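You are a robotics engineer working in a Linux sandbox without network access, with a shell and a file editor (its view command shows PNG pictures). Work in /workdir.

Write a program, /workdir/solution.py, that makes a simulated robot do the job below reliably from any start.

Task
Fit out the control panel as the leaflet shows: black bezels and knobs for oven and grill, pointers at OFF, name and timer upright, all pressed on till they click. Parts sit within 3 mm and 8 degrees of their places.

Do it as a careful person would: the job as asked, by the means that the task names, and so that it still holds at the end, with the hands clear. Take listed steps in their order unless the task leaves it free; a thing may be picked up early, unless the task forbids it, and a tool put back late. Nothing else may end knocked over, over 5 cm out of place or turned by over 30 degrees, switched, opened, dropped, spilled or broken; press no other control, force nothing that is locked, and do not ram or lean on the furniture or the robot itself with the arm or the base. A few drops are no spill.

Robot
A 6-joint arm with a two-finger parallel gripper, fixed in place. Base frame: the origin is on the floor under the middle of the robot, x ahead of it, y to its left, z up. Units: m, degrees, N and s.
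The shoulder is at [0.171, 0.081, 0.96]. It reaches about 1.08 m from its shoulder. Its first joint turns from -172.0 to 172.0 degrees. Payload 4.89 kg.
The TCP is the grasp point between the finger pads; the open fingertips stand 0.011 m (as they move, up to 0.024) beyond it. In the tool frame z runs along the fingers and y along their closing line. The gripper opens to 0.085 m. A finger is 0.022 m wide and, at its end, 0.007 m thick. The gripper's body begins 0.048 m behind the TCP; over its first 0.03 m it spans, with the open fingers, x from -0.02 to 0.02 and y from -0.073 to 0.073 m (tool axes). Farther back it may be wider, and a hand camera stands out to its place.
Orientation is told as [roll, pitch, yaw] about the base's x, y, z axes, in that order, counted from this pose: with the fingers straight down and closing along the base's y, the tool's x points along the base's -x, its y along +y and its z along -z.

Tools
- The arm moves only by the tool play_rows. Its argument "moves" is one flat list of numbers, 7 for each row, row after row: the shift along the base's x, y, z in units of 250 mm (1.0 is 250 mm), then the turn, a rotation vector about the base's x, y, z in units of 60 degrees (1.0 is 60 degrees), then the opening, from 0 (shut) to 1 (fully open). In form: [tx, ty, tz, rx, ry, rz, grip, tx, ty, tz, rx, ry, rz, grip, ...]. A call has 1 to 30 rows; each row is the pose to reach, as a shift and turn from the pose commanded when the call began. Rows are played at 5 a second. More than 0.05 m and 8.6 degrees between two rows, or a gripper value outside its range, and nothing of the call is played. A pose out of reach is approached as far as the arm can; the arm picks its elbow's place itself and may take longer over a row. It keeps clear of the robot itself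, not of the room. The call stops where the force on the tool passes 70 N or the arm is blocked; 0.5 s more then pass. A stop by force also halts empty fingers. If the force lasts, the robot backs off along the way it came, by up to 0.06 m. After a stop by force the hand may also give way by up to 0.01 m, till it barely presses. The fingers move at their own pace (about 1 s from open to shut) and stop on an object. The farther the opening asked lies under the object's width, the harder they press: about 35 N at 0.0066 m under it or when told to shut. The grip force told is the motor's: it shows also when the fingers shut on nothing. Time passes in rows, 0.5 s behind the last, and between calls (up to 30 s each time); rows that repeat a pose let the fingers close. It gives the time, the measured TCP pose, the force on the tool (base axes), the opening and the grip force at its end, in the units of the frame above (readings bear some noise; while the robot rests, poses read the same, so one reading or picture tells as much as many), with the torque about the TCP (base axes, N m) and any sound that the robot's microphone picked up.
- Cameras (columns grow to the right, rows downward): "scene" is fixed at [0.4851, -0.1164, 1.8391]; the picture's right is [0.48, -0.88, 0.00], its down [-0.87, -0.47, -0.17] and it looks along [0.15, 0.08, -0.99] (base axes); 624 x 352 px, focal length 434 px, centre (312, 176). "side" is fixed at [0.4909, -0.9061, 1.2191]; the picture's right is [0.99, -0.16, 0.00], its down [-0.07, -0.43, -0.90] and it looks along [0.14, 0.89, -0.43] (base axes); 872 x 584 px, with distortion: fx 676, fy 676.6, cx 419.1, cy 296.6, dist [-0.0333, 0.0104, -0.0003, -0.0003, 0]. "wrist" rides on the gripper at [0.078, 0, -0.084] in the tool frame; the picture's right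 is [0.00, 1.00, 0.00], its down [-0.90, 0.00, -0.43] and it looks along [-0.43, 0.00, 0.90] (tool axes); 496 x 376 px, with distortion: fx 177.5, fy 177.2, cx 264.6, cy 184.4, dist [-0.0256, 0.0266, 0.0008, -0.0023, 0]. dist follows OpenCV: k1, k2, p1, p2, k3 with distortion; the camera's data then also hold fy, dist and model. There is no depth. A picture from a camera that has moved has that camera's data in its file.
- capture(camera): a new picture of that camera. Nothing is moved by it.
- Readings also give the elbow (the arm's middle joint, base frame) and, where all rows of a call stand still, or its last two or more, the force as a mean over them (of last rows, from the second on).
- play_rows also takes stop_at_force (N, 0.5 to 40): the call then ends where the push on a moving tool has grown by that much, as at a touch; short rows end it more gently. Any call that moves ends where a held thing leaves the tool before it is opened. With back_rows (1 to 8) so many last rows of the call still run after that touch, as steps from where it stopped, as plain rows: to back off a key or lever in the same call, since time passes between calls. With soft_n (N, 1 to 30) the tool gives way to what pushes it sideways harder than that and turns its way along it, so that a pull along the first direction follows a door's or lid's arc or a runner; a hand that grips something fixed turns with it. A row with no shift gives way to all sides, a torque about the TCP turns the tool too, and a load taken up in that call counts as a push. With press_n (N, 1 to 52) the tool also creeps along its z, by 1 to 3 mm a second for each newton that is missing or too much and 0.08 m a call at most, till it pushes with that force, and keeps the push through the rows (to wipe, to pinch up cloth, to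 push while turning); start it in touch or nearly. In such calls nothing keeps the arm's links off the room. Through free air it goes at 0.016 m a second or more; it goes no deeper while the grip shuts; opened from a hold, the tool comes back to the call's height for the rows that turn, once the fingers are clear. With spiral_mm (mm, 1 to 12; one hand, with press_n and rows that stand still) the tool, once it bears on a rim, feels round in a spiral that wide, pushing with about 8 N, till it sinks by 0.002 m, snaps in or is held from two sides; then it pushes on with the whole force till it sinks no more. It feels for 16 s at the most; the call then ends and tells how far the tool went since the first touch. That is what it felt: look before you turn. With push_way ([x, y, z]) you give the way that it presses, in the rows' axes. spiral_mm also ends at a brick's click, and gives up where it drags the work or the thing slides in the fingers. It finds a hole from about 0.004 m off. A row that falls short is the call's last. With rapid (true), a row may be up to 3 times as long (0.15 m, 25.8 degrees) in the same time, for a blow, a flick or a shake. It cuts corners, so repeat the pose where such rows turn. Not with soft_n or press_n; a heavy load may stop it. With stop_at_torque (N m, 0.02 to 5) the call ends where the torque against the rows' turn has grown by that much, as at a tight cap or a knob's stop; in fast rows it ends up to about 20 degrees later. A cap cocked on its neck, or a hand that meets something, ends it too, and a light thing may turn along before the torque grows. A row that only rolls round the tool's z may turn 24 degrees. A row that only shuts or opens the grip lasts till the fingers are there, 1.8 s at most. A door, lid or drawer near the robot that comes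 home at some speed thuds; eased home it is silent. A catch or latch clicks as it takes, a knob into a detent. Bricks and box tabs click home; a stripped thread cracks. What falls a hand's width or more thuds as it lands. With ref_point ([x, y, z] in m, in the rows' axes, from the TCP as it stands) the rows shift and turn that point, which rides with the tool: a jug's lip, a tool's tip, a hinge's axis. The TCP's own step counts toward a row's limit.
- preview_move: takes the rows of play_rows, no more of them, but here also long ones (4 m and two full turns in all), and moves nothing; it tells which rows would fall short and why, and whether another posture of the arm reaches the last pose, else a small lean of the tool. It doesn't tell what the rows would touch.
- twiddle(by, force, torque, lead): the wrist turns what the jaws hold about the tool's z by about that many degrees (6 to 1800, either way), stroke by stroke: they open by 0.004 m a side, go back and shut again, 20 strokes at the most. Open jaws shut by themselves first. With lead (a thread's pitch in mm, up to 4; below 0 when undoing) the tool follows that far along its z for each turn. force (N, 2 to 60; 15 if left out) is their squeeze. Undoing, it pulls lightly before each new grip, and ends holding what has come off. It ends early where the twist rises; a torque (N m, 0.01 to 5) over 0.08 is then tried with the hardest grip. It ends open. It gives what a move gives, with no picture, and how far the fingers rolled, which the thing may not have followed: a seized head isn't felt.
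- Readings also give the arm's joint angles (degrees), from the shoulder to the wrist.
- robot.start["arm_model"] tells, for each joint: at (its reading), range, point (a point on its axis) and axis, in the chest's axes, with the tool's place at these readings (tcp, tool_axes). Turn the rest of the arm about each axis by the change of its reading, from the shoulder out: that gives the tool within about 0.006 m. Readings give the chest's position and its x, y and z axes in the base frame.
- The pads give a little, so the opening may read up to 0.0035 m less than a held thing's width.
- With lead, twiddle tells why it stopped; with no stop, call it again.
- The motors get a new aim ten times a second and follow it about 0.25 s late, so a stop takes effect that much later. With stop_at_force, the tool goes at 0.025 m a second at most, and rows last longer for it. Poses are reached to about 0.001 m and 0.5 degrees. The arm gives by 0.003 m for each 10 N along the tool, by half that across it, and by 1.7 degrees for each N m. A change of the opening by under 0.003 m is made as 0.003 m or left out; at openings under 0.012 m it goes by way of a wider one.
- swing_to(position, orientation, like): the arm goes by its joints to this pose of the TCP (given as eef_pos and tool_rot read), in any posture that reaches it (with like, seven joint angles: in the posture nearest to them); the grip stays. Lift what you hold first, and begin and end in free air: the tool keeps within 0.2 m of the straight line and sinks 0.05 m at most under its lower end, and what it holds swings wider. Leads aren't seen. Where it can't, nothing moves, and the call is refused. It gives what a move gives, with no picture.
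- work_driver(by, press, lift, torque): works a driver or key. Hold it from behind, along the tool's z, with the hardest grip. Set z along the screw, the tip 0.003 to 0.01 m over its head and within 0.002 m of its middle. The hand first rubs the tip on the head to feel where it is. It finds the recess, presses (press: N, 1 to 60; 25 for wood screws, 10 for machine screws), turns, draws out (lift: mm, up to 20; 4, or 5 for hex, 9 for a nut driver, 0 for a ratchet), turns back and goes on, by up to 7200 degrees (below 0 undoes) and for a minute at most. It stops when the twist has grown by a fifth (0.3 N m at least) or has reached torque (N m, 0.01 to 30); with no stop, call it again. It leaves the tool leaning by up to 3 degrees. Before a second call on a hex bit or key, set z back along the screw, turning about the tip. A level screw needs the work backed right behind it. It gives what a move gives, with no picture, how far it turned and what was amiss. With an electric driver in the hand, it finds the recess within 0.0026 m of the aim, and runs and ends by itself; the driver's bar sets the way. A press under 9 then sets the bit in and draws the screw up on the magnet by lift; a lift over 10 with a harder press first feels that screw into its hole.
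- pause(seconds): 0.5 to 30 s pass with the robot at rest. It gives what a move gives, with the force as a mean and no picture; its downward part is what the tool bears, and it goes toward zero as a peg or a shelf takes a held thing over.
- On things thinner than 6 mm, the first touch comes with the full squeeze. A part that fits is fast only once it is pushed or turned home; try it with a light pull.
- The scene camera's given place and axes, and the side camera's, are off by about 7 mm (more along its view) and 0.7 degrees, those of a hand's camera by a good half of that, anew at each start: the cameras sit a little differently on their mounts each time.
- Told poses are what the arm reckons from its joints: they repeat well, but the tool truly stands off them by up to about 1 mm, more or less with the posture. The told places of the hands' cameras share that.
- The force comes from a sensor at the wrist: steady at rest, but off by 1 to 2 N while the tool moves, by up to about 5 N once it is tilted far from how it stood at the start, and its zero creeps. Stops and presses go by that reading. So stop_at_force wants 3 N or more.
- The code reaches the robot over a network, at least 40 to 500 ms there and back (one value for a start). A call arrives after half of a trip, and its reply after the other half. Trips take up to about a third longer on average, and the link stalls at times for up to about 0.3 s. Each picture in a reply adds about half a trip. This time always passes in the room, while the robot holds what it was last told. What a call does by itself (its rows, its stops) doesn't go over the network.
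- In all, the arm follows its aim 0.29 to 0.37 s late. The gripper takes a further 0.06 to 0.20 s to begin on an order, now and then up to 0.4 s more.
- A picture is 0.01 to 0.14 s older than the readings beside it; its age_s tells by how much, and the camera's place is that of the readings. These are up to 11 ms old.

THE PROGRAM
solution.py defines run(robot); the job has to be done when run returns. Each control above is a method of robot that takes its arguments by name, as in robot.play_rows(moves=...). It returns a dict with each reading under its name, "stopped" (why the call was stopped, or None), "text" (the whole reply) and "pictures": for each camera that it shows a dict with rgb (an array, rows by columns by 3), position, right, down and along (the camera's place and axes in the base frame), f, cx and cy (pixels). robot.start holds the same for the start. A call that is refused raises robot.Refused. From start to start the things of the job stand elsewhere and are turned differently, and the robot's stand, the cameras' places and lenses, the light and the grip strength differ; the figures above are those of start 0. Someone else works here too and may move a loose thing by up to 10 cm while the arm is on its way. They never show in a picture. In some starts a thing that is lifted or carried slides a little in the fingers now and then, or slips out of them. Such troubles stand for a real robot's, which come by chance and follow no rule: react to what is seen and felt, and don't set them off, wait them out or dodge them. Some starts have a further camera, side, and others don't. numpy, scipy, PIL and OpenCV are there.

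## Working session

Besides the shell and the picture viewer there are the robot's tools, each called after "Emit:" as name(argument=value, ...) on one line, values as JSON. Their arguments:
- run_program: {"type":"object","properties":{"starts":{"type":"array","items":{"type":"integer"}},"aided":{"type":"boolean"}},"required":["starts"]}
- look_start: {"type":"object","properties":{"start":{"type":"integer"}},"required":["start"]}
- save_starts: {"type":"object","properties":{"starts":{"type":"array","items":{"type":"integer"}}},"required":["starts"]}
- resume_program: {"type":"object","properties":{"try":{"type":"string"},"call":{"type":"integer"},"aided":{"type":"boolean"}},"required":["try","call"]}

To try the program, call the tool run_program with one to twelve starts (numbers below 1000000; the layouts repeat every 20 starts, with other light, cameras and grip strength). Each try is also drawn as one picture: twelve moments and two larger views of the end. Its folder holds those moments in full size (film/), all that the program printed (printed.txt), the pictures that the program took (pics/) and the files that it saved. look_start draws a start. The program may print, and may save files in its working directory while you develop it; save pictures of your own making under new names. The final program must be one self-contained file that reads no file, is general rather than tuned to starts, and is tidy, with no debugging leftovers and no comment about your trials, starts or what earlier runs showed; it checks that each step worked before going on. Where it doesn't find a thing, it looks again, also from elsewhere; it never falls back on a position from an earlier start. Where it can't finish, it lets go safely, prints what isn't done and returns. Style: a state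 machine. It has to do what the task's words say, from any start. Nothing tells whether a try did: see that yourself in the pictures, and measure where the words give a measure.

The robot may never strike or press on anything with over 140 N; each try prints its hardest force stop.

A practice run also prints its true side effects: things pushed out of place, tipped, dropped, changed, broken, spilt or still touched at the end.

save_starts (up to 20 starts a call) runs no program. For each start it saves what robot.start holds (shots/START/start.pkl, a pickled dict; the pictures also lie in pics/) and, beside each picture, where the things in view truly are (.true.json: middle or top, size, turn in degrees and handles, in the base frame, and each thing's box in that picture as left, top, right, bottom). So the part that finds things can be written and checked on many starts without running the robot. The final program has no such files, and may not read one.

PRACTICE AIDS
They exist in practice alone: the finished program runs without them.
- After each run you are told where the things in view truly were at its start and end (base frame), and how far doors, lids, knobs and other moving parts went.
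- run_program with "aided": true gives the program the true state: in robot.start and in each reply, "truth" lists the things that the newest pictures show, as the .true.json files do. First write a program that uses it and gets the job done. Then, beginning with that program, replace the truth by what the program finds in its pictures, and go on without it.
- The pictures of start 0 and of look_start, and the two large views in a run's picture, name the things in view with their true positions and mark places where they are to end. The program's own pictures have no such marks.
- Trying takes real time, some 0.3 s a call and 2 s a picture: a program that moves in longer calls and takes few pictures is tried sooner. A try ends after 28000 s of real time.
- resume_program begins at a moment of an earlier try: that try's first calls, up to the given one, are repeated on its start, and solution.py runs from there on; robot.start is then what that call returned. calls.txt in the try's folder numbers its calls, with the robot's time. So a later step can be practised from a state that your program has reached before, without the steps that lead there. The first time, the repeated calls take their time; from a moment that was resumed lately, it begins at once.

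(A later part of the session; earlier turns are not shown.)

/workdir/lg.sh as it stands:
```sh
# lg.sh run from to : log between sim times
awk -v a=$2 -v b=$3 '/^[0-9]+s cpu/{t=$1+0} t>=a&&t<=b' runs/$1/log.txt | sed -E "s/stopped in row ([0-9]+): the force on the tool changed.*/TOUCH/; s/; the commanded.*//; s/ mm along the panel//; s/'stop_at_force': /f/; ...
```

```bash
cd /workdir; cat src/00_head.py src/10_arm.py src/60_grasps.py src/70_bench.py
```

```text
"""Fit out a cooker's control panel: button, timer, lamps and name, then bezels and frame, then knobs.

The hand camera is calibrated on the panel's print, every part is located in 6 degrees of freedom
by fitting its model to several pictures, and a planner picks collision-free grasps, setting a part
down in between where it has to be turned over.  Lengths are in metres, angles in degrees unless named.
"""
import math
from dataclasses import dataclass, replace
from enum import Enum
from functools import cache, cached_property

import cv2
import numpy as np
from scipy.optimize import least_squares
from scipy.spatial import ConvexHull
from scipy.spatial.transform import Rotation

cv2.setNumThreads(1)

MM = 0.001
UP = np.array([0.0, 0.0, 1.0])
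TABLE_TOP, TRAY_TOP, PANEL_TOP = 0.740, 0.752, 0.778


# ---------------------------------------------------------------- poses (4 x 4 matrices)

def turn(axis, degrees):
    return Rotation.from_rotvec(unit(np.asarray(axis, float)) * math.radians(degrees)).as_matrix()


def pose_of(position=(0, 0, 0), rotation=np.eye(3)):
    position, rotation = np.asarray(position, float), np.asarray(rotation, float)
    pose = np.zeros(np.broadcast_shapes(position.shape[:-1], rotation.shape[:-2]) + (4, 4))
    pose[..., :3, :3], pose[..., :3, 3], pose[..., 3, 3] = rotation, position, 1
    return pose


def flat_pose(x, y, z, yaw):
    return pose_of((x, y, z), turn(UP, yaw))


def shifted(pose, by):
    pose = pose.copy()
    pose[..., :3, 3] += by
    return pose


def inverse(pose):
    back = np.swapaxes(pose[..., :3, :3], -1, -2)
    return pose_of(-(back @ pose[..., :3, 3:])[..., 0], back)


def apply(pose, points):
    """Points (n x 3) moved by one pose, or by each of a stack of poses."""
    points = np.asarray(points, float)
    if pose.ndim == 2:
        return points @ pose[:3, :3].T + pose[:3, 3]
    return points @ np.swapaxes(pose[:, :3, :3], 1, 2) + pose[:, None, :3, 3]


def unit(vectors):
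    return vectors / np.maximum(np.linalg.norm(vectors, axis=-1, keepdims=True), 1e-12)


def angle_between(a, b):
    return math.degrees(math.acos(float(np.clip(unit(a) @ unit(b), -1, 1))))


def yaw_of(pose):
    return math.degrees(math.atan2(pose[1, 0], pose[0, 0]))


def gap(a, b):
    """Distance and angle between two poses."""
    angle = Rotation.from_matrix(a[:3, :3].T @ b[:3, :3]).magnitude()
    return float(np.linalg.norm(a[:3, 3] - b[:3, 3])), math.degrees(angle)


# ---------------------------------------------------------------- arm and hand

TOOL_DOWN = np.diag([-1.0, 1.0, -1.0])
SHOULDER = np.array([0.06, 0.0, 0.96])
UPPER_ARM, FOREARM, SIDE_OFFSET, WRIST_LINK, TOOL_LENGTH = 0.425, 0.392, 0.134, 0.100, 0.242
FULL_OPENING, PAD_HALF_WIDTH, PAD_LENGTH, PAD_THICKNESS = 0.085, 0.011, 0.0375, 0.0075
CAMERA_IN_TOOL = np.array([0.078, 0.0, -0.084])


def fingertip(opening):
    """How far the fingertips stand beyond the TCP."""
    return np.sqrt(0.0575 ** 2 - (opening / 2 - 0.0057) ** 2) - 0.033


def hand_solids(opening):
    """Corner points of the convex pieces of the hand, in the tool frame; the two pads come first."""
    y, z = opening / 2, float(fingertip(opening))
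    swing = math.atan2(y - 0.0057, z + 0.033) - 0.70
    ky = 0.0306 + 0.0315 * math.cos(swing) + 0.0038 * math.sin(swing)
    kz = -0.0835 - 0.0315 * math.sin(swing) - 0.0038 * math.cos(swing)
    outlines = [
        (PAD_HALF_WIDTH, [(y, z), (y + PAD_THICKNESS, z), (y + PAD_THICKNESS, z - PAD_LENGTH), (y, z - PAD_LENGTH)]),
        (0.008, [(y + 0.0075, z - 0.006), (y + 0.013, z - 0.007), (y + 0.015, z - 0.036), (y + 0.0075, z - 0.038)]),
        (0.0195, [(y + 0.001, z - 0.041), (y + 0.006, z - 0.038), (y + 0.014, z - 0.041), (y + 0.014, z - 0.049),
                  (0.019, -0.081), (0.007, -0.081), (0.007, -0.074)]),
        (0.0145, [(y + 0.008, z - 0.038), (y + 0.030, z - 0.045), (y + 0.032, z - 0.052), (ky + 0.007, kz + 0.002),
                  (ky, kz - 0.007), (ky - 0.012, kz), (y + 0.012, z - 0.052)])]
    solids = [np.array([(sx * half, side * a, b) for sx in (-1, 1) for a, b in outline])
              for half, outline in outlines for side in (-1, 1)]
    palm = [(0.020, -0.047), (0.043, -0.080), (0.037, -0.095)]
    return solids + [np.array([(sx * 0.012, side * a, b) for sx in (-1, 1) for side in (-1, 1) for a, b in palm])]


def posture(tool):
    """Inverse kinematics of one or many tool poses: the wrist's angles (radians), elbow bend, wrist points."""
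    along, across = tool[..., :3, 2], tool[..., :3, 0]
    wrist = tool[..., :3, 3] - TOOL_LENGTH * along - SHOULDER
    radius = np.maximum(np.hypot(wrist[..., 0], wrist[..., 1]), SIDE_OFFSET)
    heading = np.arctan2(wrist[..., 1], wrist[..., 0]) - np.arcsin(SIDE_OFFSET / radius)
    ahead = np.stack([np.cos(heading), np.sin(heading), 0 * heading], -1)
    left = np.cross(UP, ahead)
    pitch = np.arctan2(-(along * ahead).sum(-1), -along[..., 2])
    link = ahead * np.cos(pitch)[..., None] - UP * np.sin(pitch)[..., None]
    roll = np.arctan2((np.cross(across, link) * along).sum(-1), -(across * link).sum(-1))
    forearm_end = wrist - WRIST_LINK * link - SIDE_OFFSET * left
    bend = ((forearm_end ** 2).sum(-1) - UPPER_ARM ** 2 - FOREARM ** 2) / (2 * UPPER_ARM * FOREARM)
    angles = np.stack([heading, pitch, np.arcsin(np.clip((along * left).sum(-1), -1, 1)), roll], -1)
    joints = np.stack([wrist, forearm_end + SIDE_OFFSET * left, forearm_end], -2) + SHOULDER
    return angles, np.degrees(np.arccos(np.clip(bend, -1, 1))), joints


def orientation(angles):
    """The tool's rotation for the wrist angles that posture() gives."""
    return Rotation.from_euler("ZYX", angles[..., :3]).as_matrix() @ TOOL_DOWN @ \
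        Rotation.from_rotvec(angles[..., 3:] * UP).as_matrix()


def reachable(tool, least_bend=18):
    angles, bend, _ = posture(tool)
    return (bend > least_bend) & (bend < 145) & (np.abs(angles[..., 3]) < math.radians(168))


def leaning_pose(point, offset, yaw, least_bend=28):
    """The tool pose that has its point `offset` at `point`, leaning outward no more than the reach asks."""
    sideways = np.cross(np.asarray(point) - SHOULDER, UP)
    for lean in range(0, 50, 2):
        rotation = turn(sideways, lean) @ turn(UP, yaw) @ TOOL_DOWN
        tool = pose_of(point - rotation @ offset, rotation)
        if reachable(tool, least_bend):
            return tool
    return None


def straight_path(start, goal, step):
    """Poses along a straight line, the wrist turning the way that keeps it within its range."""
    first, last = posture(start)[0], posture(goal)[0]
    count = max(1, math.ceil(gap(start, goal)[0] / step))
    while True:
        share = np.linspace(0, 1, count + 1)[:, None]
        poses = pose_of(start[:3, 3] + share * (goal[:3, 3] - start[:3, 3]), orientation(first + share * (last - first)))
        if max(gap(a, b)[1] for a, b in zip(poses, poses[1:])) < 8:
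            return list(poses[1:])
        count += 1


class Arm:
    """Moves the tool to absolute poses and keeps the newest readings."""

    def __init__(self, robot):
        self.robot, self.grip, self.clicks = robot, FULL_OPENING, 0
        self.read(robot.start)

    def read(self, reply):
        rotation = Rotation.from_euler("xyz", reply["tool_rot"], degrees=True).as_matrix() @ TOOL_DOWN
        self.tool, self.opening = pose_of(reply["eef_pos"], rotation), reply["gripper_width"]
        self.clicks += sum(line.startswith("heard") and ("snap" in line or "click" in line)
                           for line in reply["text"].splitlines())

    def play(self, poses, **options):
        """One call of play_rows through these poses; True if it ran to its end."""
        moves = []
        for pose in poses:
            twist = Rotation.from_matrix(pose[:3, :3] @ self.tool[:3, :3].T).as_rotvec(degrees=True)
            moves += [*((pose[:3, 3] - self.tool[:3, 3]) / 0.25), *(twist / 60), self.grip / FULL_OPENING]
        reply = self.robot.play_rows(moves=[float(value) for value in moves], **options)
        self.read(reply)
        dev_call(self, poses, options, reply)  # DEV
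        if reply["stopped"] and "left the tool" in reply["stopped"] and self.grip == 0:
            self.move_fingers(0)
        return not reply["stopped"]

    def move(self, *goals, step=0.044, **options):
        """Go straight from pose to pose; False if something stopped the move."""
        poses = [self.tool]
        for goal in goals:
            if goal is goals[-1] or gap(poses[-1], goal) > (2 * MM, 0):
                poses += straight_path(poses[-1], goal, step)
        return all(self.play(poses[first:first + 30], **options) for first in range(1, len(poses), 30))

    def feel_to(self, goal, force, step=5 * MM):
        """Go slowly toward a pose; False if a touch ended the move."""
        return self.move(goal, step=step, stop_at_force=force)

    def push_down(self, force, **options):
        self.play([self.tool] * 6, press_n=force, push_way=[0, 0, -1], **options)

    def move_fingers(self, opening):
        self.grip = opening
        self.play([self.tool])


# ---------------------------------------------------------------- room for the hand

# Behind the fingers, in the tool frame: the camera, the plug opposite it and the gripper's body.
HAND_BACK = [np.array([(x, y, z) for x, z in ((87, -80), (99, -103), (74, -113), (62, -92)) for y in (-16, 16)]) * MM,
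             block(22, 30, -115, -80, x=-41), lathed((38, -80), (45, -170), sides=8)]
WRIST_BALL = 0.065 * np.array([(0, 0, -1), (0.8, 0, -0.6), (-0.8, 0, -0.6), (0, 0.8, -0.6), (0, -0.8, -0.6)])
STEEPEST_LEAN = 60


def along_edges(solids, spacing):
    """Points along the edges of convex pieces."""
    points = np.vstack([np.linspace(start, end, math.ceil(np.linalg.norm(end - start) / spacing) + 1)
                        for solid in solids for start, end, *_ in Solid(solid).edges])
    return np.unique(points.round(5), axis=0)


@cache
def hand_probes(opening, width):
    """Points on the hand: the pads' corners shut to `width`; the fingers, open and shut; everything behind them."""
    solids, pads = hand_solids(opening), along_edges(hand_solids(width)[:2], 4 * MM)
    tips, fingers = pads[pads[:, 2] > pads[:, 2].max() - MM], along_edges(solids[:4], 4 * MM)
    corners = tips[(np.abs(tips[:, 0]) > PAD_HALF_WIDTH - MM) & (np.abs(tips[:, 1]) < width / 2 + MM)]
    return corners, np.vstack([tips, fingers[fingers[:, 2] > -0.012]]), along_edges(solids[4:] + HAND_BACK, 0.025)


class Terrain:
    """The heights of everything on the table, grown sideways by each of MARGINS, and the tool poses that failed."""

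    MARGINS = (1, 2, 4, 7)

    def __init__(self, panel, things, mishaps=()):
        grid = np.float32(plane_grid(panel @ pose_of((0, -0.08, 0)), 0.66, 0.34, MM))
        heights = ground_heights([thing for thing in things if thing[0] is not TABLE], grid)
        self.panel, self.mishaps, self.size = panel, mishaps, heights.shape
        self.to_cells = np.diag([1 / MM, 1 / MM, 1, 1]) @ inverse(flat_pose(*grid[0, 0, :2], 0, yaw_of(panel)))
        self.levels = [cv2.dilate(heights, cv2.getStructuringElement(cv2.MORPH_ELLIPSE, (2 * r + 1,) * 2)).ravel()
                       for r in self.MARGINS]
        self.surface = np.dstack([grid[::3, ::3, :2], heights[::3, ::3]]).astype(float)

    def room(self, poses, points, levels):
        """For each level and pose: by how much the lowest of these points, riding with the pose, clears it."""
        rows, columns = self.size
        found = [np.zeros((len(levels), 0))]
        for first in range(0, len(poses), 2000):
            matrices = np.float32(self.to_cells @ poses[first:first + 2000])
            x, y, z = np.moveaxis(matrices[:, :3, :3] @ np.float32(points.T) + matrices[:, :3, 3:], 1, 0)
            cells = np.clip(y + 0.5, 0, rows - 1).astype(np.int32) * columns + np.clip(x + 0.5, 0, columns - 1).astype(np.int32)
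            found.append([(z - self.levels[level].take(cells)).min(1) for level in levels])
        return np.hstack(found)

    def free_spots(self, near, radius, count):
        """Middles of open, level patches on the trays or the table, well away from its front edge."""
        x, y, _ = np.moveaxis(apply(inverse(self.panel), self.surface), -1, 0)
        on_felt = np.abs(self.surface[..., 2] - TRAY_TOP) < 0.5 * MM
        on_table = (self.surface[..., 2] < TABLE_TOP + 0.5 * MM) & (np.abs(x) < 0.53) & (np.abs(y + 0.12) < 0.15)
        room = sum(cv2.distanceTransform(np.uint8(mask), cv2.DIST_L2, 5) for mask in (on_felt, on_table)) * 3 * MM
        far = np.linalg.norm((self.surface - SHOULDER)[..., :2], axis=-1) - 0.75
        merit = np.minimum(room, radius + 0.03) + 0.015 * on_felt - 0.04 * np.linalg.norm(self.surface - near, axis=-1)
        merit = np.where(room > radius + 6 * MM, merit - 0.2 * np.maximum(far, 0), -np.inf)
        spots = []
        while len(spots) < count and merit.max() > -np.inf:
            spots.append(self.surface[np.unravel_index(merit.argmax(), merit.shape)])
            merit[np.linalg.norm(self.surface - spots[-1], axis=-1) < 0.1] = -np.inf
        return spots


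def backing(tools):
    """The steepest direction in which the open hand leaves what is between its pads."""
    closing = tools[..., :3, 1]
    return unit(UP - closing * closing[..., 2:])


def hand_costs(terrain, tools, width, openings):
    """What it costs to have the hand at each pose round a thing this wide (inf if it can't be there),
    for each of some openings."""
    costs = np.full((len(openings), len(tools)), np.inf)
    live = np.flatnonzero(-tools[:, 2, 2] > math.cos(math.radians(STEEPEST_LEAN)))
    live = live[terrain.room(tools[live], hand_probes(width, width)[0], [0])[0] > 0.5 * MM]
    live = live[reachable(tools[live], 20) & reachable(shifted(tools[live], 0.05 * UP), 14)]
    live = live[terrain.room(pose_of(posture(tools[live])[2].reshape(-1, 3)), WRIST_BALL, [3]).reshape(-1, 3).min(1) > 0.01]
    for costs_here, opening in zip(costs, openings):
        _, fingers, back = hand_probes(opening, width)
        room = terrain.room(tools[live], fingers, range(4))
        some, room = live[room[0] > 0.5 * MM], room[:, room[0] > 0.5 * MM]
        here = tools[some]
        behind = terrain.room(here, back, [3])[0]
        slanted = np.abs(here[:, 2, 1]) > 0.1
        on_the_way = terrain.room(shifted(here[slanted], 0.02 * backing(here[slanted])), fingers, [1])[0]
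        behind[slanted] = np.where(on_the_way > MM, behind[slanted], 0)
        cost = (0.5 * MM > room[1:]).T @ (0.9, 0.4, 0.1) + 0.2 * (room[0] < 1.2 * MM) + 0.5 * (behind < 0.012)
        cost += (np.arccos(np.minimum(-here[:, 2, 2], 1)) / 0.9) ** 2 + 3 * here[:, 2, 1] ** 2
        cost += 0.04 * np.abs(posture(here)[0][:, 3])
        for mishap in terrain.mishaps:
            alike = (here[:, :3, 2] @ mishap[:3, 2] > 0.98) & (np.abs(here[:, :3, 1] @ mishap[:3, 1]) > 0.95)
            cost += 0.6 * alike * (np.linalg.norm((here - mishap)[:, :3, 3], axis=1) < 0.02)
        costs_here[some] = np.where(behind > 4 * MM, cost, np.inf)
< truncated lines 306-332 >
...2], axis=1)
            wider = np.abs(skin[:, 1]) > width / 2 + (0.02 if pinch.rough else 1.2 * MM)
            in_the_way = np.where(wider, (np.abs(skin[:, 0] - x) < 0.012) & (skin[:, 2] < z + MM),
                                  (np.abs(skin[:, 0] - x) < 0.022) & (skin[:, 2] < z - 0.036))
            good = (spread > 2.5 * MM) & (bite.max(1) > 2.5 * MM) & ~in_the_way.any(1)
            offsets = np.column_stack([x, 0 * x, z - fingertip(width)])[good]
            poses.append(pose_of(centre + offsets @ rotation.T, rotation))
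            costs.append(3 * MM / spread[good] + 4 * MM / bite.max(1)[good] + 40 * lever[good] + pinch.handicap)
    return np.concatenate(poses), np.concatenate(costs)


def all_grasps(kind, pinches):
    """The grasps by several pinches: their (pinch, number), their tool poses and their holds."""
    labels = [(pinch, number) for pinch in pinches for number in range(len(grasps_for(kind, pinch)[1]))]
    return labels, *(np.concatenate(column) for column in zip(*(grasps_for(kind, pinch) for pinch in pinches)))


def variants(kind, pose):
    """The poses in which a part is as good as in this one."""
    if kind.twins:
        return np.array([pose @ twin for twin in kind.twins if twin[2, 2] > 0 and (twin[0, 0] > 0 or not kind.lettering)])
    return spun_level(pose) @ np.array([flat_pose(0, 0, 0, spin) for spin in range(0, 360, 15)])


@dataclass
class Stop:
    """Where the part is at one end of a move, and how wide the fingers open there."""

    pose: np.ndarray
    opening: float
    seated: bool = False


class Station:
    """A place where a part may be taken or left, and for each grasp by some pinches the cheapest way to be there."""

    SLACKS, SLACK_COSTS = np.array([12, 8, 5]) * MM, np.array([0, 0.15, 0.5])

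    def __init__(self, terrain, kind, pinches, poses, extra_costs=0.0, seated=False):
        self.poses, self.seated = poses, seated
        costs, choices, openings = [], [], []
        for pinch in pinches:
            grasps, width = grasps_for(kind, pinch)[0], pinch.width * MM
            options = np.minimum(width + self.SLACKS, FULL_OPENING)
            steep = -poses[:, 2, :3] @ grasps[:, :3, 2].T > math.cos(math.radians(STEEPEST_LEAN))
            which, grasp = np.nonzero(steep & (not (seated and pinch.rough)))
            cost = np.full((len(options), len(poses), len(grasps)), np.inf, np.float32)
            cost[:, which, grasp] = hand_costs(terrain, poses[which] @ grasps[grasp], width, options)
            cost = (cost + self.SLACK_COSTS[:, None, None] + np.reshape(extra_costs, (-1, 1))).reshape(-1, len(grasps))
            option, choice = np.divmod(cost.argmin(0), len(poses))
            costs.append(cost.min(0)), choices.append(choice), openings.append(options[option])
        self.costs, self.choices, self.openings = map(np.concatenate, (costs, choices, openings))

    def stop(self, grasp):
        return Stop(self.poses[self.choices[grasp]], self.openings[grasp], self.seated)


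@dataclass
class Plan:
    """One move of a part, by one of the grasps of a pinch: to its seat, or to a rest from which it gets there."""

    pinch: Pinch
    number: int
    grasp: np.ndarray
    start: Stop
    goal: Stop
    cost: float
    reach_in: float = 0.0  # how far the fingers then go on under the panel's edge to fetch the part

    @property
    def tool(self):
        return self.start.pose @ self.grasp


def rest_stations(terrain, kind, pinches, near, ups=None):
    """Stations in the open, for the part lying squarely on one of its faces or with one of these directions up."""
    stations = []
    for spot in terrain.free_spots(near, kind.radius, 2):
        for up in np.array(ups or [up for up in kind.rests if np.count_nonzero(up) == 1], float):
            rotations = [turn(UP, yaw) @ frame_along(up).T for yaw in range(0, 360, 30)]
            poses = shifted(np.array([kind.resting(rotation)[0] for rotation in rotations]), spot)
            groups = poses[:, None] if kind.twins or up[2] == 0 else [poses]
            stations += [Station(terrain, kind, pinches, group) for group in groups]
    return stations


def plan_move(terrain, part, seat, direct=True):
    """The first move of the cheapest way to get a part to its seat, or None."""
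    kind, pinches = part.kind, part.kind.pinches
    labels, grasps, holds = all_grasps(kind, pinches)
    start = Station(terrain, kind, pinches, variants(kind, part.pose))
    seats, rises = variants(kind, seat), np.array([0, 2, 4, 5.5]) * MM
    stations = [Station(terrain, kind, pinches, np.concatenate([shifted(seats, rise * UP) for rise in rises]),
                        np.repeat(rises / MM * 0.15, len(seats)), seated=True)]
    totals = [stations[0].costs + holds]
    if not direct or (start.costs + totals[0]).min() > GOOD_ENOUGH:
        stations += rest_stations(terrain, kind, pinches, part.middle)
        for _ in range(2):
            onward = np.min(totals, 0)
            totals[1:] = [rest.costs + holds + REGRASP_COST + (rest.costs + onward).min() for rest in stations[1:]]
    totals = np.array(totals) + start.costs
    totals[0] += 0 if direct else np.inf
    goal, grasp = np.unravel_index(totals.argmin(), totals.shape)
    if np.isinf(totals[goal, grasp]):
        return plan_rescue(terrain, part)
    return Plan(*labels[grasp], grasps[grasp], start.stop(grasp), stations[goal].stop(grasp), totals[goal, grasp])


def plan_rescue(terrain, part):
    """A move into the open by a rough pinch across the whole part, from whichever side there is room; or None."""
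    kind, inward, pinches = part.kind, terrain.panel[:3, 1], []
    pose = part.pose if kind.twins else spun_level(part.pose)
    for angle in range(0, 180, 5):
        axis = turn(UP, angle)[:, 0] @ pose[:3, :3]
        extent = (kind.corners - kind.middle) @ axis / MM
        centre = kind.middle / MM + axis * (extent.min() + extent.max()) / 2
        pinches.append(Pinch(axis, min(round(np.ptp(extent)), 80), centre - 2, centre + 2, rough=True))
    labels, grasps, holds = all_grasps(kind, pinches)
    leeway = np.maximum(0.02 * (pose @ grasps)[:, :3, 2] @ inward, 0)
    for depth in np.array([0, 2, 4.5]) * MM:
        start = Station(terrain, kind, pinches, shifted(pose, -depth * inward)[None])
        costs = np.where(leeway >= depth, start.costs + holds, np.inf)
        best = costs.argmin()
        if costs[best] < np.inf:
            plan = Plan(*labels[best], grasps[best], start.stop(best), None, costs[best], depth)
            plan.goal = plan_rest(terrain, kind, plan, part.middle, [pose[2, :3]])
            return plan.goal and plan
    return None


def plan_rest(terrain, kind, plan, near, ups=None):
    """Where a part can be put down as the plan holds it, or None."""
    stations = [station for station in rest_stations(terrain, kind, [plan.pinch], near, ups)
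                if station.costs[plan.number] < np.inf]
    return min(stations, key=lambda station: station.costs[plan.number]).stop(plan.number) if stations else None


def plan_press(terrain, kind, seat):
    """The tool pose in which the fingertips lie on a part in its seat, and their opening."""
    top, options = apply(seat, kind.corners[:, 2].max() * UP), []
    for lean in sorted(range(-45, 50, 5), key=abs):
        for yaw in range(0, 360, 90):
            opening = kind.press_openings[yaw % 180 == 0] * MM
            rotation = seat[:3, :3] @ turn(UP, yaw) @ TOOL_DOWN @ turn(Y, lean)
            tip = (-PAD_HALF_WIDTH * np.sign(round(rotation[2, 0], 3)), 0, fingertip(opening))
            tool = pose_of(top - rotation @ tip, rotation)
            cost = hand_costs(terrain, shifted(tool, 2 * MM * UP)[None], opening, [opening])[0, 0]
            options.append((cost, not reachable(tool), tool, opening))
    return min(options, key=lambda option: option[:2])[2:]


# ---------------------------------------------------------------- what is known of the table

@dataclass(eq=False)
class Seat:
    """The place of a part in the panel's frame (mm), the leaflet's step that fills it, and how far that has got."""

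    step: int
    kind: Kind
    place: tuple
    tries: int = 0
    clicked: bool = False
    filled: bool = False
    inspected: bool = False
    in_doubt: bool = False

    def __str__(self):
        return f"{self.kind.name} at {self.place[0]:.0f} mm along the panel"


def leaflet_order():
    """The seats in the order of the leaflet's steps; oven and grill are the two on the right."""
    dials = [((x, SPINDLE_ROW / MM), x > 100) for x in SPINDLES[::-1] / MM]
    return [Seat(2, BUTTON, (*BUTTON_HOLE, 0)), Seat(2, TIMER, (*TIMER_POCKET, -12)), Seat(2, RED_LAMP, (260, 50, 0)),
            Seat(2, ORANGE_LAMP, (190, 50, 0)), Seat(2, NAME, (-120, 50, 0)),
            *[Seat(3, BLACK_BEZEL if black else BRASS_BEZEL, (*spindle, 0)) for spindle, black in dials],
            Seat(3, FRAME, (*TIMER_POCKET, 0)),
            *[Seat(4, BLACK_KNOB if black else BRASS_KNOB, (*spindle, 9)) for spindle, black in dials]]


class Bench:
    """The pictures taken so far, and the fixtures and parts found in them."""

    def __init__(self):
        self.seats, self.loose, self.views, self.trays, self.mishaps = leaflet_order(), [], [], [], []
        self.mount, self.panel, self.felt = np.eye(4), None, None

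    def seat_pose(self, seat):
        return self.panel @ pose_of(np.array(seat.place) * MM)

    def seat_for(self, kind):
        return next(seat for seat in self.seats if seat.kind is kind and not seat.filled)

    def ready(self, seat):
        """Whether a seat is empty and what goes under its part is in place."""
        under = [other for other in self.seats if other.place[:2] == seat.place[:2] and other.step < seat.step]
        return not seat.filled and all(other.filled for other in under)

    @property
    def fixtures(self):
        """The table, the panel with what is fitted to it, the leaflet and the trays, as (shape, pose)."""
        front = min([pose[0, 3] for _, pose in self.trays], default=self.panel[0, 3] - 0.2) - 0.115
        return [(TABLE, pose_of((front, self.panel[1, 3], TABLE_TOP))), (PANEL, self.panel), (LEAFLET, self.panel),
                *self.trays, *[(seat.kind, self.seat_pose(seat)) for seat in self.seats if seat.filled]]

    def others(self, part):
        return [other for other in self.loose if other is not part]

    def things(self, without=None):
        return self.fixtures + shapes_of(self.others(without))

    def terrain(self, without=None):
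        return Terrain(self.panel, self.things(without), self.mishaps)

    @property
    def wanted(self):
        return [kind for kind in KINDS if any(seat.kind is kind and not seat.filled for seat in self.seats)]

    def take_stock(self, first):
        """Calibrate the camera and find the panel, the trays and the parts in the views from `first` on."""
        if not self.trays:
            views = self.views[first:]
            panel, sightings = fit_panel(views, self.panel, PRINT_SEARCHES, self.mount)
            trays = find_trays(views, panel) if sightings >= 20 else []
            if len(trays) < 2:
                return False
            self.panel, self.trays, self.felt = panel, trays, felt_colour(views, trays)
        self.loose = []
        self.add_finds(first, self.panel @ pose_of((0.02, -0.13, TABLE_TOP - PANEL_TOP)), 0.58, 0.22)
        return True

    def add_finds(self, first, centre, half_x, half_y):
        grid = plane_grid(centre, half_x, half_y, 2 * MM)
        found = find_parts(self.views[first:], grid, self.wanted, self.fixtures, self.loose, self.felt)
        self.loose += [replace(part, first_view=first) for part in found]

    def refit(self, part, views, **options):
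        """The part as these views show it near its known pose; None if too few of them see that place."""
        views = best_views(views, part.middle, self.fixtures)
        if len(views) < 2:
            return None
        closeup = Closeup(views, part.middle, part.kind.radius + 0.012, self.things(part), self.felt)
        return fitted(closeup, part.kind, [part.pose], **options)

    def still_there(self, part, views):
        again = self.refit(part, views)
        if again: dev_note("still", part.kind.name, again.colour, again.edges, differ(part.kind, again.pose, part.pose) / MM)  # DEV
        return again is None or again.convincing and differ(part.kind, again.pose, part.pose) < 5 * MM

    def review(self, first, spot, reach):
        """Bring the parts round a spot up to date with the views from `first` on."""
        self.loose = [part for part in self.loose
                      if np.linalg.norm((part.middle - spot)[:2]) > reach or self.still_there(part, self.views[first:])]
        self.add_finds(first, pose_of((*spot[:2], TABLE_TOP)), reach, reach)

    def examine(self, part):
        """The part as all views of it show it, in place of what was known; None if they show none."""
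        seen = identify(self.views[part.first_view:], part.middle, self.wanted, self.fixtures, self.others(part),
                        self.felt, guess=part)
        self.loose.remove(part)
        if seen:
            self.loose.append(replace(seen, first_view=part.first_view, failures=part.failures))
        return seen and self.loose[-1]

    def follow_panel(self, views):
        """Take up the panel's new pose if these views show that it has been shifted."""
        rough = find_panel(views)
        panel, sightings = fit_panel(views, self.panel if rough is None else rough, PRINT_SEARCHES)
        dev_note("panel", sightings, gap(panel, self.panel)[0] / MM, gap(panel, self.panel)[1])  # DEV
        if sightings >= 15 and np.greater(gap(panel, self.panel), (1.5 * MM, 0.3)).any():
            self.panel = panel

    def nothing_astray(self, seat):
        """Whether no loose part lies near a seat, save its own right in it, which then counts as loose no more."""
        pose = self.seat_pose(seat)
        near = [part for part in self.loose if np.linalg.norm(part.middle - pose[:3, 3]) < 0.05]
        if any(part.kind is not seat.kind or differ(part.kind, part.pose, pose) > 3 * MM for part in near):
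            return False
        self.loose = [part for part in self.loose if part not in near]
        return True

    def inspect(self, seat, views):
        """Whether these views show a seat's part within 3 mm and 8 degrees of its place; if not, it is in doubt."""
        seat.filled, seat.inspected, pose = False, True, self.seat_pose(seat)
        seen = self.refit(Part(seat.kind, pose), views, freedom=np.eye(6)[[0, 1, 5] if seat.kind.twins else [0, 1]])
        if seen: dev_note("inspected", seat, seen.colour, seen.edges, gap(seen.pose, pose)[0] / MM, gap(seen.pose, pose)[1])  # DEV
        seat.filled = bool(seen and seen.edges > 0.25 and np.less(gap(seen.pose, pose), (3 * MM, 8)).all())
        seat.in_doubt = not seat.filled
        return seat.filled
```

```bash
cd /workdir; bash lg.sh 012_start63 1330 1620 | cut -c1-220 | head -150
```

```text
1330s cpu404 LIFT brass knob at -260
    call 5 {f12} err (-0.10 0.10 -0.20) 0.00 F (-0.30 -0.90 -1.0) w 38.4 
1331s cpu405 CARRY brass knob at -260
    call 2  err (0.36 -0.56 -0.47) 0.40 F (-0.40 -0.70 -1.3) w 38.4 
1332s cpu405 SET_DOWN brass knob at -260
    call 15 {f4} err (-0.24 0.34 1.5) 0.10 F (-0.20 -0.40 0.00) w 38.4 TOUCH
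    call 1  err (0.00 0.00 0.00) 0.00 F (-0.30 -0.40 -0.10) w 53.0 
    call 1  err (0.19 -0.24 -0.20) 0.10 F (0.10 -1.2 -0.50) w 53.0 
1339s cpu405 CHOOSE brass knob at -260
1339s cpu405 PLAN_PART brass knob at -260
1339s cpu411 LOOK brass knob at -260 rss626
    call 5  err (-0.11 0.29 0.20) 0.40 F (-0.80 -0.90 -0.10) w 53.0 
    call 5  err (-0.62 0.82 -0.40) 0.14 F (-0.50 -0.90 0.10) w 53.0 
    call 5  err (0.15 -0.77 0.58) 0.09 F (-0.40 -0.30 0.10) w 53.0 
    still brass knob 0.91 0.43 1.7
    part brass knob (612.5 115.4 764.8) tilt 126.4 yaw -178.9 0.91 0.43 False True d029_look_brass_knob.png
1351s cpu421 GRASP brass knob at -260 pinchRESCUE cost0.8 lean6>6 open52 REST
    call 1  err (0.37 0.57 -0.17) 0.31 F (-0.40 -0.90 -0.30) w 53.0 
    call 8 {f7} err (0.07 -0.23 0.23) 0.20 F (-0.20 -0.90 0.30) w 53.0 
    call 1  err (0.00 -0.10 0.10) 0.00 F (-0.40 -0.80 0.70) w 38.8 
1365s cpu421 LIFT brass knob at -260
    call 5 {f12} err (0.20 0.00 -0.60) 0.00 F (-0.50 -0.50 -0.90) w 38.8 
1367s cpu421 CARRY brass knob at -260
    call 2  err (-0.30 0.18 0.04) 0.10 F (-0.10 -0.80 -1.2) w 38.8 
1368s cpu421 SET_DOWN brass knob at -260
    call 15 {f4} err (0.30 0.18 18.1) 0.22 F (0.00 -0.20 0.40) w 36.7 TOUCH
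    call 1  err (-0.40 -0.50 -0.20) 0.00 F (-0.50 -0.90 0.20) w 51.7 
    call 1  err (-0.40 0.15 0.30) 0.00 F (-0.70 -0.80 -0.50) w 51.7 
1373s cpu421 CHOOSE brass knob at -260
1373s cpu421 PLAN_PART brass knob at -260
1373s cpu428 LOOK brass knob at -260 rss667
    call 4  err (0.39 0.09 0.20) 0.14 F (-0.50 -0.60 0.10) w 51.7 
    call 5  err (-0.22 -0.38 -0.40) 0.14 F (-0.40 -0.50 -0.10) w 51.7 
    call 5  err (0.50 0.49 0.11) 0.36 F (0.10 -0.30 -0.10) w 51.7 
    still brass knob 0.91 0.47 2.1
    part brass knob (612.6 115.6 766.0) tilt 126.3 yaw -177.5 0.91 0.47 False True d030_look_brass_knob.png
1387s cpu435 GRASP brass knob at -260 pinchRESCUE cost0.8 lean6>6 open52 REST
    call 1  err (-0.64 -0.13 -0.24) 0.23 F (-0.30 -0.50 -0.30) w 51.7 
    call 8 {f7} err (0.26 -0.23 0.26) 0.31 F (-0.80 -0.70 0.30) w 51.7 
    call 1  err (0.10 -0.10 0.20) 0.10 F (-0.40 -0.70 0.60) w 38.8 
1400s cpu436 LIFT brass knob at -260
    call 5 {f12} err (-0.60 0.10 -0.60) 0.10 F (-0.90 -0.10 -0.70) w 38.8 
1401s cpu436 CARRY brass knob at -260
    call 2  err (0.31 0.23 0.44) 0.36 F (-0.90 -0.80 -1.3) w 38.8 
1403s cpu436 SET_DOWN brass knob at -260
    call 15 {f4} err (0.71 -0.37 2.8) 0.26 F (-0.50 -0.70 0.30) w 38.8 TOUCH
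    call 1  err (0.00 0.00 0.00) 0.00 F (-0.60 -0.90 0.00) w 52.4 
    call 1  err (-1.1 0.65 -0.50) 0.10 F (-0.40 -0.60 -0.20) w 52.4 
1409s cpu436 CHOOSE brass knob at -260
1409s cpu436 PLAN_PART brass knob at -260
1409s cpu442 LOOK brass knob at -260 rss728
    call 5  err (0.59 -0.41 0.40) 0.41 F (-1.1 -0.20 -0.10) w 52.4 
    call 5  err (-0.12 0.42 -0.30) 0.32 F (-0.90 -1.0 -0.20) w 52.4 
    call 5  err (0.18 -0.37 0.30) 0.31 F (-0.30 -0.60 -0.30) w 52.4 
    still brass knob 0.90 0.47 1.8
    part brass knob (612.1 115.8 766.1) tilt 126.1 yaw 174.8 0.90 0.47 False True d031_look_brass_knob.png
1420s cpu452 CHOOSE brass knob at -260
1420s cpu452 PLAN_PART brass knob at -260
1420s cpu458 SEARCH brass knob at -260
    call 5  err (-0.33 -0.03 0.20) 0.24 F (-1.0 -0.20 -0.10) w 85.3 
    call 4  err (0.37 0.47 -0.10) 0.32 F (0.00 -0.80 -0.10) w 85.3 
    call 4  err (-0.33 -0.33 -0.40) 0.42 F (-0.50 -0.80 -0.90) w 85.3 
    call 5  err (0.07 -0.13 0.70) 0.46 F (0.00 -0.40 -0.60) w 85.3 
    call 4  err (-0.03 -0.03 -0.40) 0.17 F (-0.50 -0.40 -0.10) w 85.3 
    call 4  err (-0.43 0.77 0.50) 0.30 F (-0.60 -0.20 -0.50) w 85.3 
1448s cpu477 CHOOSE brass knob at -260
1448s cpu477 PLAN_PART brass knob at -260
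1448s cpu483 LOOK brass knob at -260 rss759
    call 5  err (0.29 -0.18 -0.71) 0.22 F (-0.80 -0.80 -0.50) w 53.0 
    call 5  err (0.29 -0.88 -0.01) 0.17 F (-0.40 -0.80 -0.20) w 53.0 
    call 5  err (0.11 0.03 0.35) 0.01 F (-0.40 -0.40 -0.20) w 53.0 
    still brass knob 0.90 0.47 0.88
    part brass knob (612.0 116.0 765.8) tilt 126.3 yaw 175.8 0.90 0.46 False True d032_look_brass_knob.png
1478s cpu492 GRASP brass knob at -260 pinchRESCUE cost0.8 lean6>6 open53 REST
    call 1  err (-0.00 0.18 0.02) 0.10 F (-0.40 -0.60 -0.20) w 53.0 
    call 9 {f7} err (-0.10 -0.62 -0.18) 0.10 F (-0.50 -0.90 -0.10) w 53.0 
    call 1  err (0.00 0.00 0.10) 0.00 F (-0.40 -0.60 0.10) w 38.4 
1493s cpu492 LIFT brass knob at -260
    call 5 {f12} err (-0.10 0.00 -0.10) 0.00 F (-0.40 -0.70 -1.5) w 38.4 
1495s cpu493 CARRY brass knob at -260
    call 5  err (-0.30 0.80 0.01) 0.37 F (-0.40 -0.90 -1.3) w 38.4 
1496s cpu493 SET_DOWN brass knob at -260
    call 15 {f4} err (0.10 -0.00 2.6) 0.15 F (-0.20 -0.50 0.10) w 38.4 TOUCH
    call 1  err (0.00 0.00 -0.10) 0.00 F (-0.10 -0.60 -0.50) w 53.7 
    call 1  err (0.11 -0.20 -0.20) 0.00 F (-0.70 -1.0 -0.20) w 53.7 
1503s cpu493 CHOOSE brass knob at -260
1503s cpu493 PLAN_PART brass knob at -260
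1503s cpu499 LOOK brass knob at -260 rss802
    call 5  err (-0.06 -0.17 0.39) 0.17 F (-0.70 -0.70 0.00) w 53.7 
    call 5  err (-0.35 0.16 -0.31) 0.20 F (-0.10 -1.5 -0.50) w 53.7 
    call 5  err (0.72 0.13 0.19) 0.14 F (-0.70 -1.0 0.10) w 53.7 
    still brass knob 0.88 0.45 3.3
    part brass knob (626.8 214.1 765.7) tilt 126.9 yaw -178.5 0.90 0.44 False True d033_look_brass_knob.png
1514s cpu508 GRASP brass knob at -260 pinchRESCUE cost0.8 lean7>7 open54 REST
    call 1  err (0.22 0.41 -0.17) 0.16 F (-0.40 -1.2 -0.20) w 53.7 
    call 8 {f7} err (-0.58 -0.39 0.63) 0.16 F (-0.10 -0.60 -0.50) w 53.7 
    call 1  err (-0.10 0.00 0.00) 0.00 F (-0.40 -1.1 -0.20) w 38.4 
1529s cpu508 LIFT brass knob at -260
    call 5 {f12} err (0.00 -0.20 -0.50) 0.00 F (-0.20 -1.2 -1.1) w 38.4 
1531s cpu509 CARRY brass knob at -260
    call 2  err (0.68 0.22 -0.03) 0.53 F (-0.30 -1.2 -1.2) w 38.4 
1532s cpu509 SET_DOWN brass knob at -260
    call 15 {f4} err (-0.22 -0.08 2.1) 0.12 F (-0.20 -1.1 -0.10) w 38.4 TOUCH
    call 1  err (0.00 0.00 0.00) 0.00 F (-0.10 -1.1 -0.30) w 54.4 
    call 1  err (-0.40 -0.10 -0.00) 0.00 F (-0.70 -0.90 -0.50) w 54.4 
1539s cpu509 CHOOSE brass knob at -260
1539s cpu509 PLAN_PART brass knob at -260
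1539s cpu515 LOOK brass knob at -260 rss839
    call 5  err (-0.16 0.13 0.19) 0.51 F (-0.50 -0.60 -0.40) w 54.4 
    call 5  err (0.15 0.46 0.19) 0.25 F (-0.50 -1.0 -0.80) w 54.4 
    call 5  err (0.21 0.05 -0.40) 0.21 F (-0.50 -0.50 -0.20) w 54.4 
    still brass knob 0.90 0.44 3.1
    part brass knob (626.4 213.7 765.4) tilt 126.1 yaw -178.4 0.90 0.44 False True d034_look_brass_knob.png
1550s cpu523 GRASP brass knob at -260 pinchRESCUE cost0.8 lean6>6 open54 REST
    call 1  err (-0.49 -0.56 -0.14) 0.39 F (-0.50 -1.2 -0.20) w 54.4 
    call 8 {f7} err (0.31 0.24 0.26) 0.16 F (-0.70 -0.50 0.20) w 54.4 
    call 1  err (0.00 0.10 0.00) 0.00 F (-1.0 -0.50 0.10) w 38.4 
1563s cpu523 LIFT brass knob at -260
    call 5 {f12} err (-0.20 0.10 0.00) 0.00 F (-0.60 -0.90 -1.4) w 38.4 
1565s cpu523 CARRY brass knob at -260
    call 2  err (-0.06 -0.20 -0.16) 0.12 F (-0.10 -1.0 -1.2) w 38.4 
1566s cpu523 SET_DOWN brass knob at -260
    call 15 {f4} err (0.54 -0.50 2.5) 0.12 F (-0.20 -0.70 0.30) w 38.4 TOUCH
    call 1  err (0.00 0.00 0.00) 0.00 F (-0.70 -0.90 -0.10) w 54.4 
    call 1  err (-0.00 -0.05 -0.30) 0.00 F (-0.80 -0.90 -0.60) w 54.4 
1573s cpu523 CHOOSE brass knob at -260
1573s cpu524 PLAN_PART brass knob at -260
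1573s cpu529 LOOK brass knob at -260 rss890
    call 5  err (-0.56 0.73 -0.01) 0.10 F (-0.70 -0.70 -0.30) w 54.4 
    call 5  err (-0.45 0.36 -0.21) 0.14 F (-0.30 -0.80 -0.70) w 54.4 
    call 5  err (0.36 0.12 0.33) 0.13 F (-0.70 -0.60 -0.30) w 54.4 
    still brass knob 0.91 0.43 4.8
    part brass knob (627.3 213.7 765.5) tilt 127.9 yaw -174.3 0.91 0.43 False True d035_look_brass_knob.png
1585s cpu539 GRASP brass knob at -260 pinchRESCUE cost0.8 lean7>7 open53 REST
    call 3  err (0.32 -0.13 -0.19) 0.36 F (-0.30 -0.40 -0.60) w 54.4 
    call 8 {f7} err (-0.18 0.47 -0.09) 0.29 F (-0.30 -0.60 -0.50) w 54.4 
    call 1  err (0.00 0.00 0.00) 0.00 F (-0.30 -0.90 -0.30) w 38.4 
1600s cpu539 LIFT brass knob at -260
    call 5 {f12} err (-0.20 -0.30 0.20) 0.00 F (-0.80 -0.90 -1.8) w 38.4 
1602s cpu539 CARRY brass knob at -260
    call 2  err (0.19 0.53 0.10) 0.23 F (-0.90 -0.60 -1.5) w 38.4 
1603s cpu539 SET_DOWN brass knob at -260
    call 15 {f4} err (-0.11 0.03 2.2) 0.23 F (-0.10 -0.30 -0.40) w 38.4 TOUCH
    call 1  err (0.00 0.00 0.00) 0.00 F (-0.30 -0.50 -0.90) w 53.7 
    call 1  err (0.30 0.05 0.10) 0.00 F (-0.70 -0.50 -1.3) w 53.7 
1609s cpu539 CHOOSE brass knob at -260
1609s cpu539 PLAN_PART brass knob at -260
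1609s cpu546 LOOK brass knob at -260 rss934
    call 6  err (0.06 -0.74 0.29) 0.50 F (-0.80 -0.50 -0.60) w 59.5 
    call 5  err (-0.84 0.01 0.36) 0.10 F (0.00 -1.3 -0.80) w 59.5 
```

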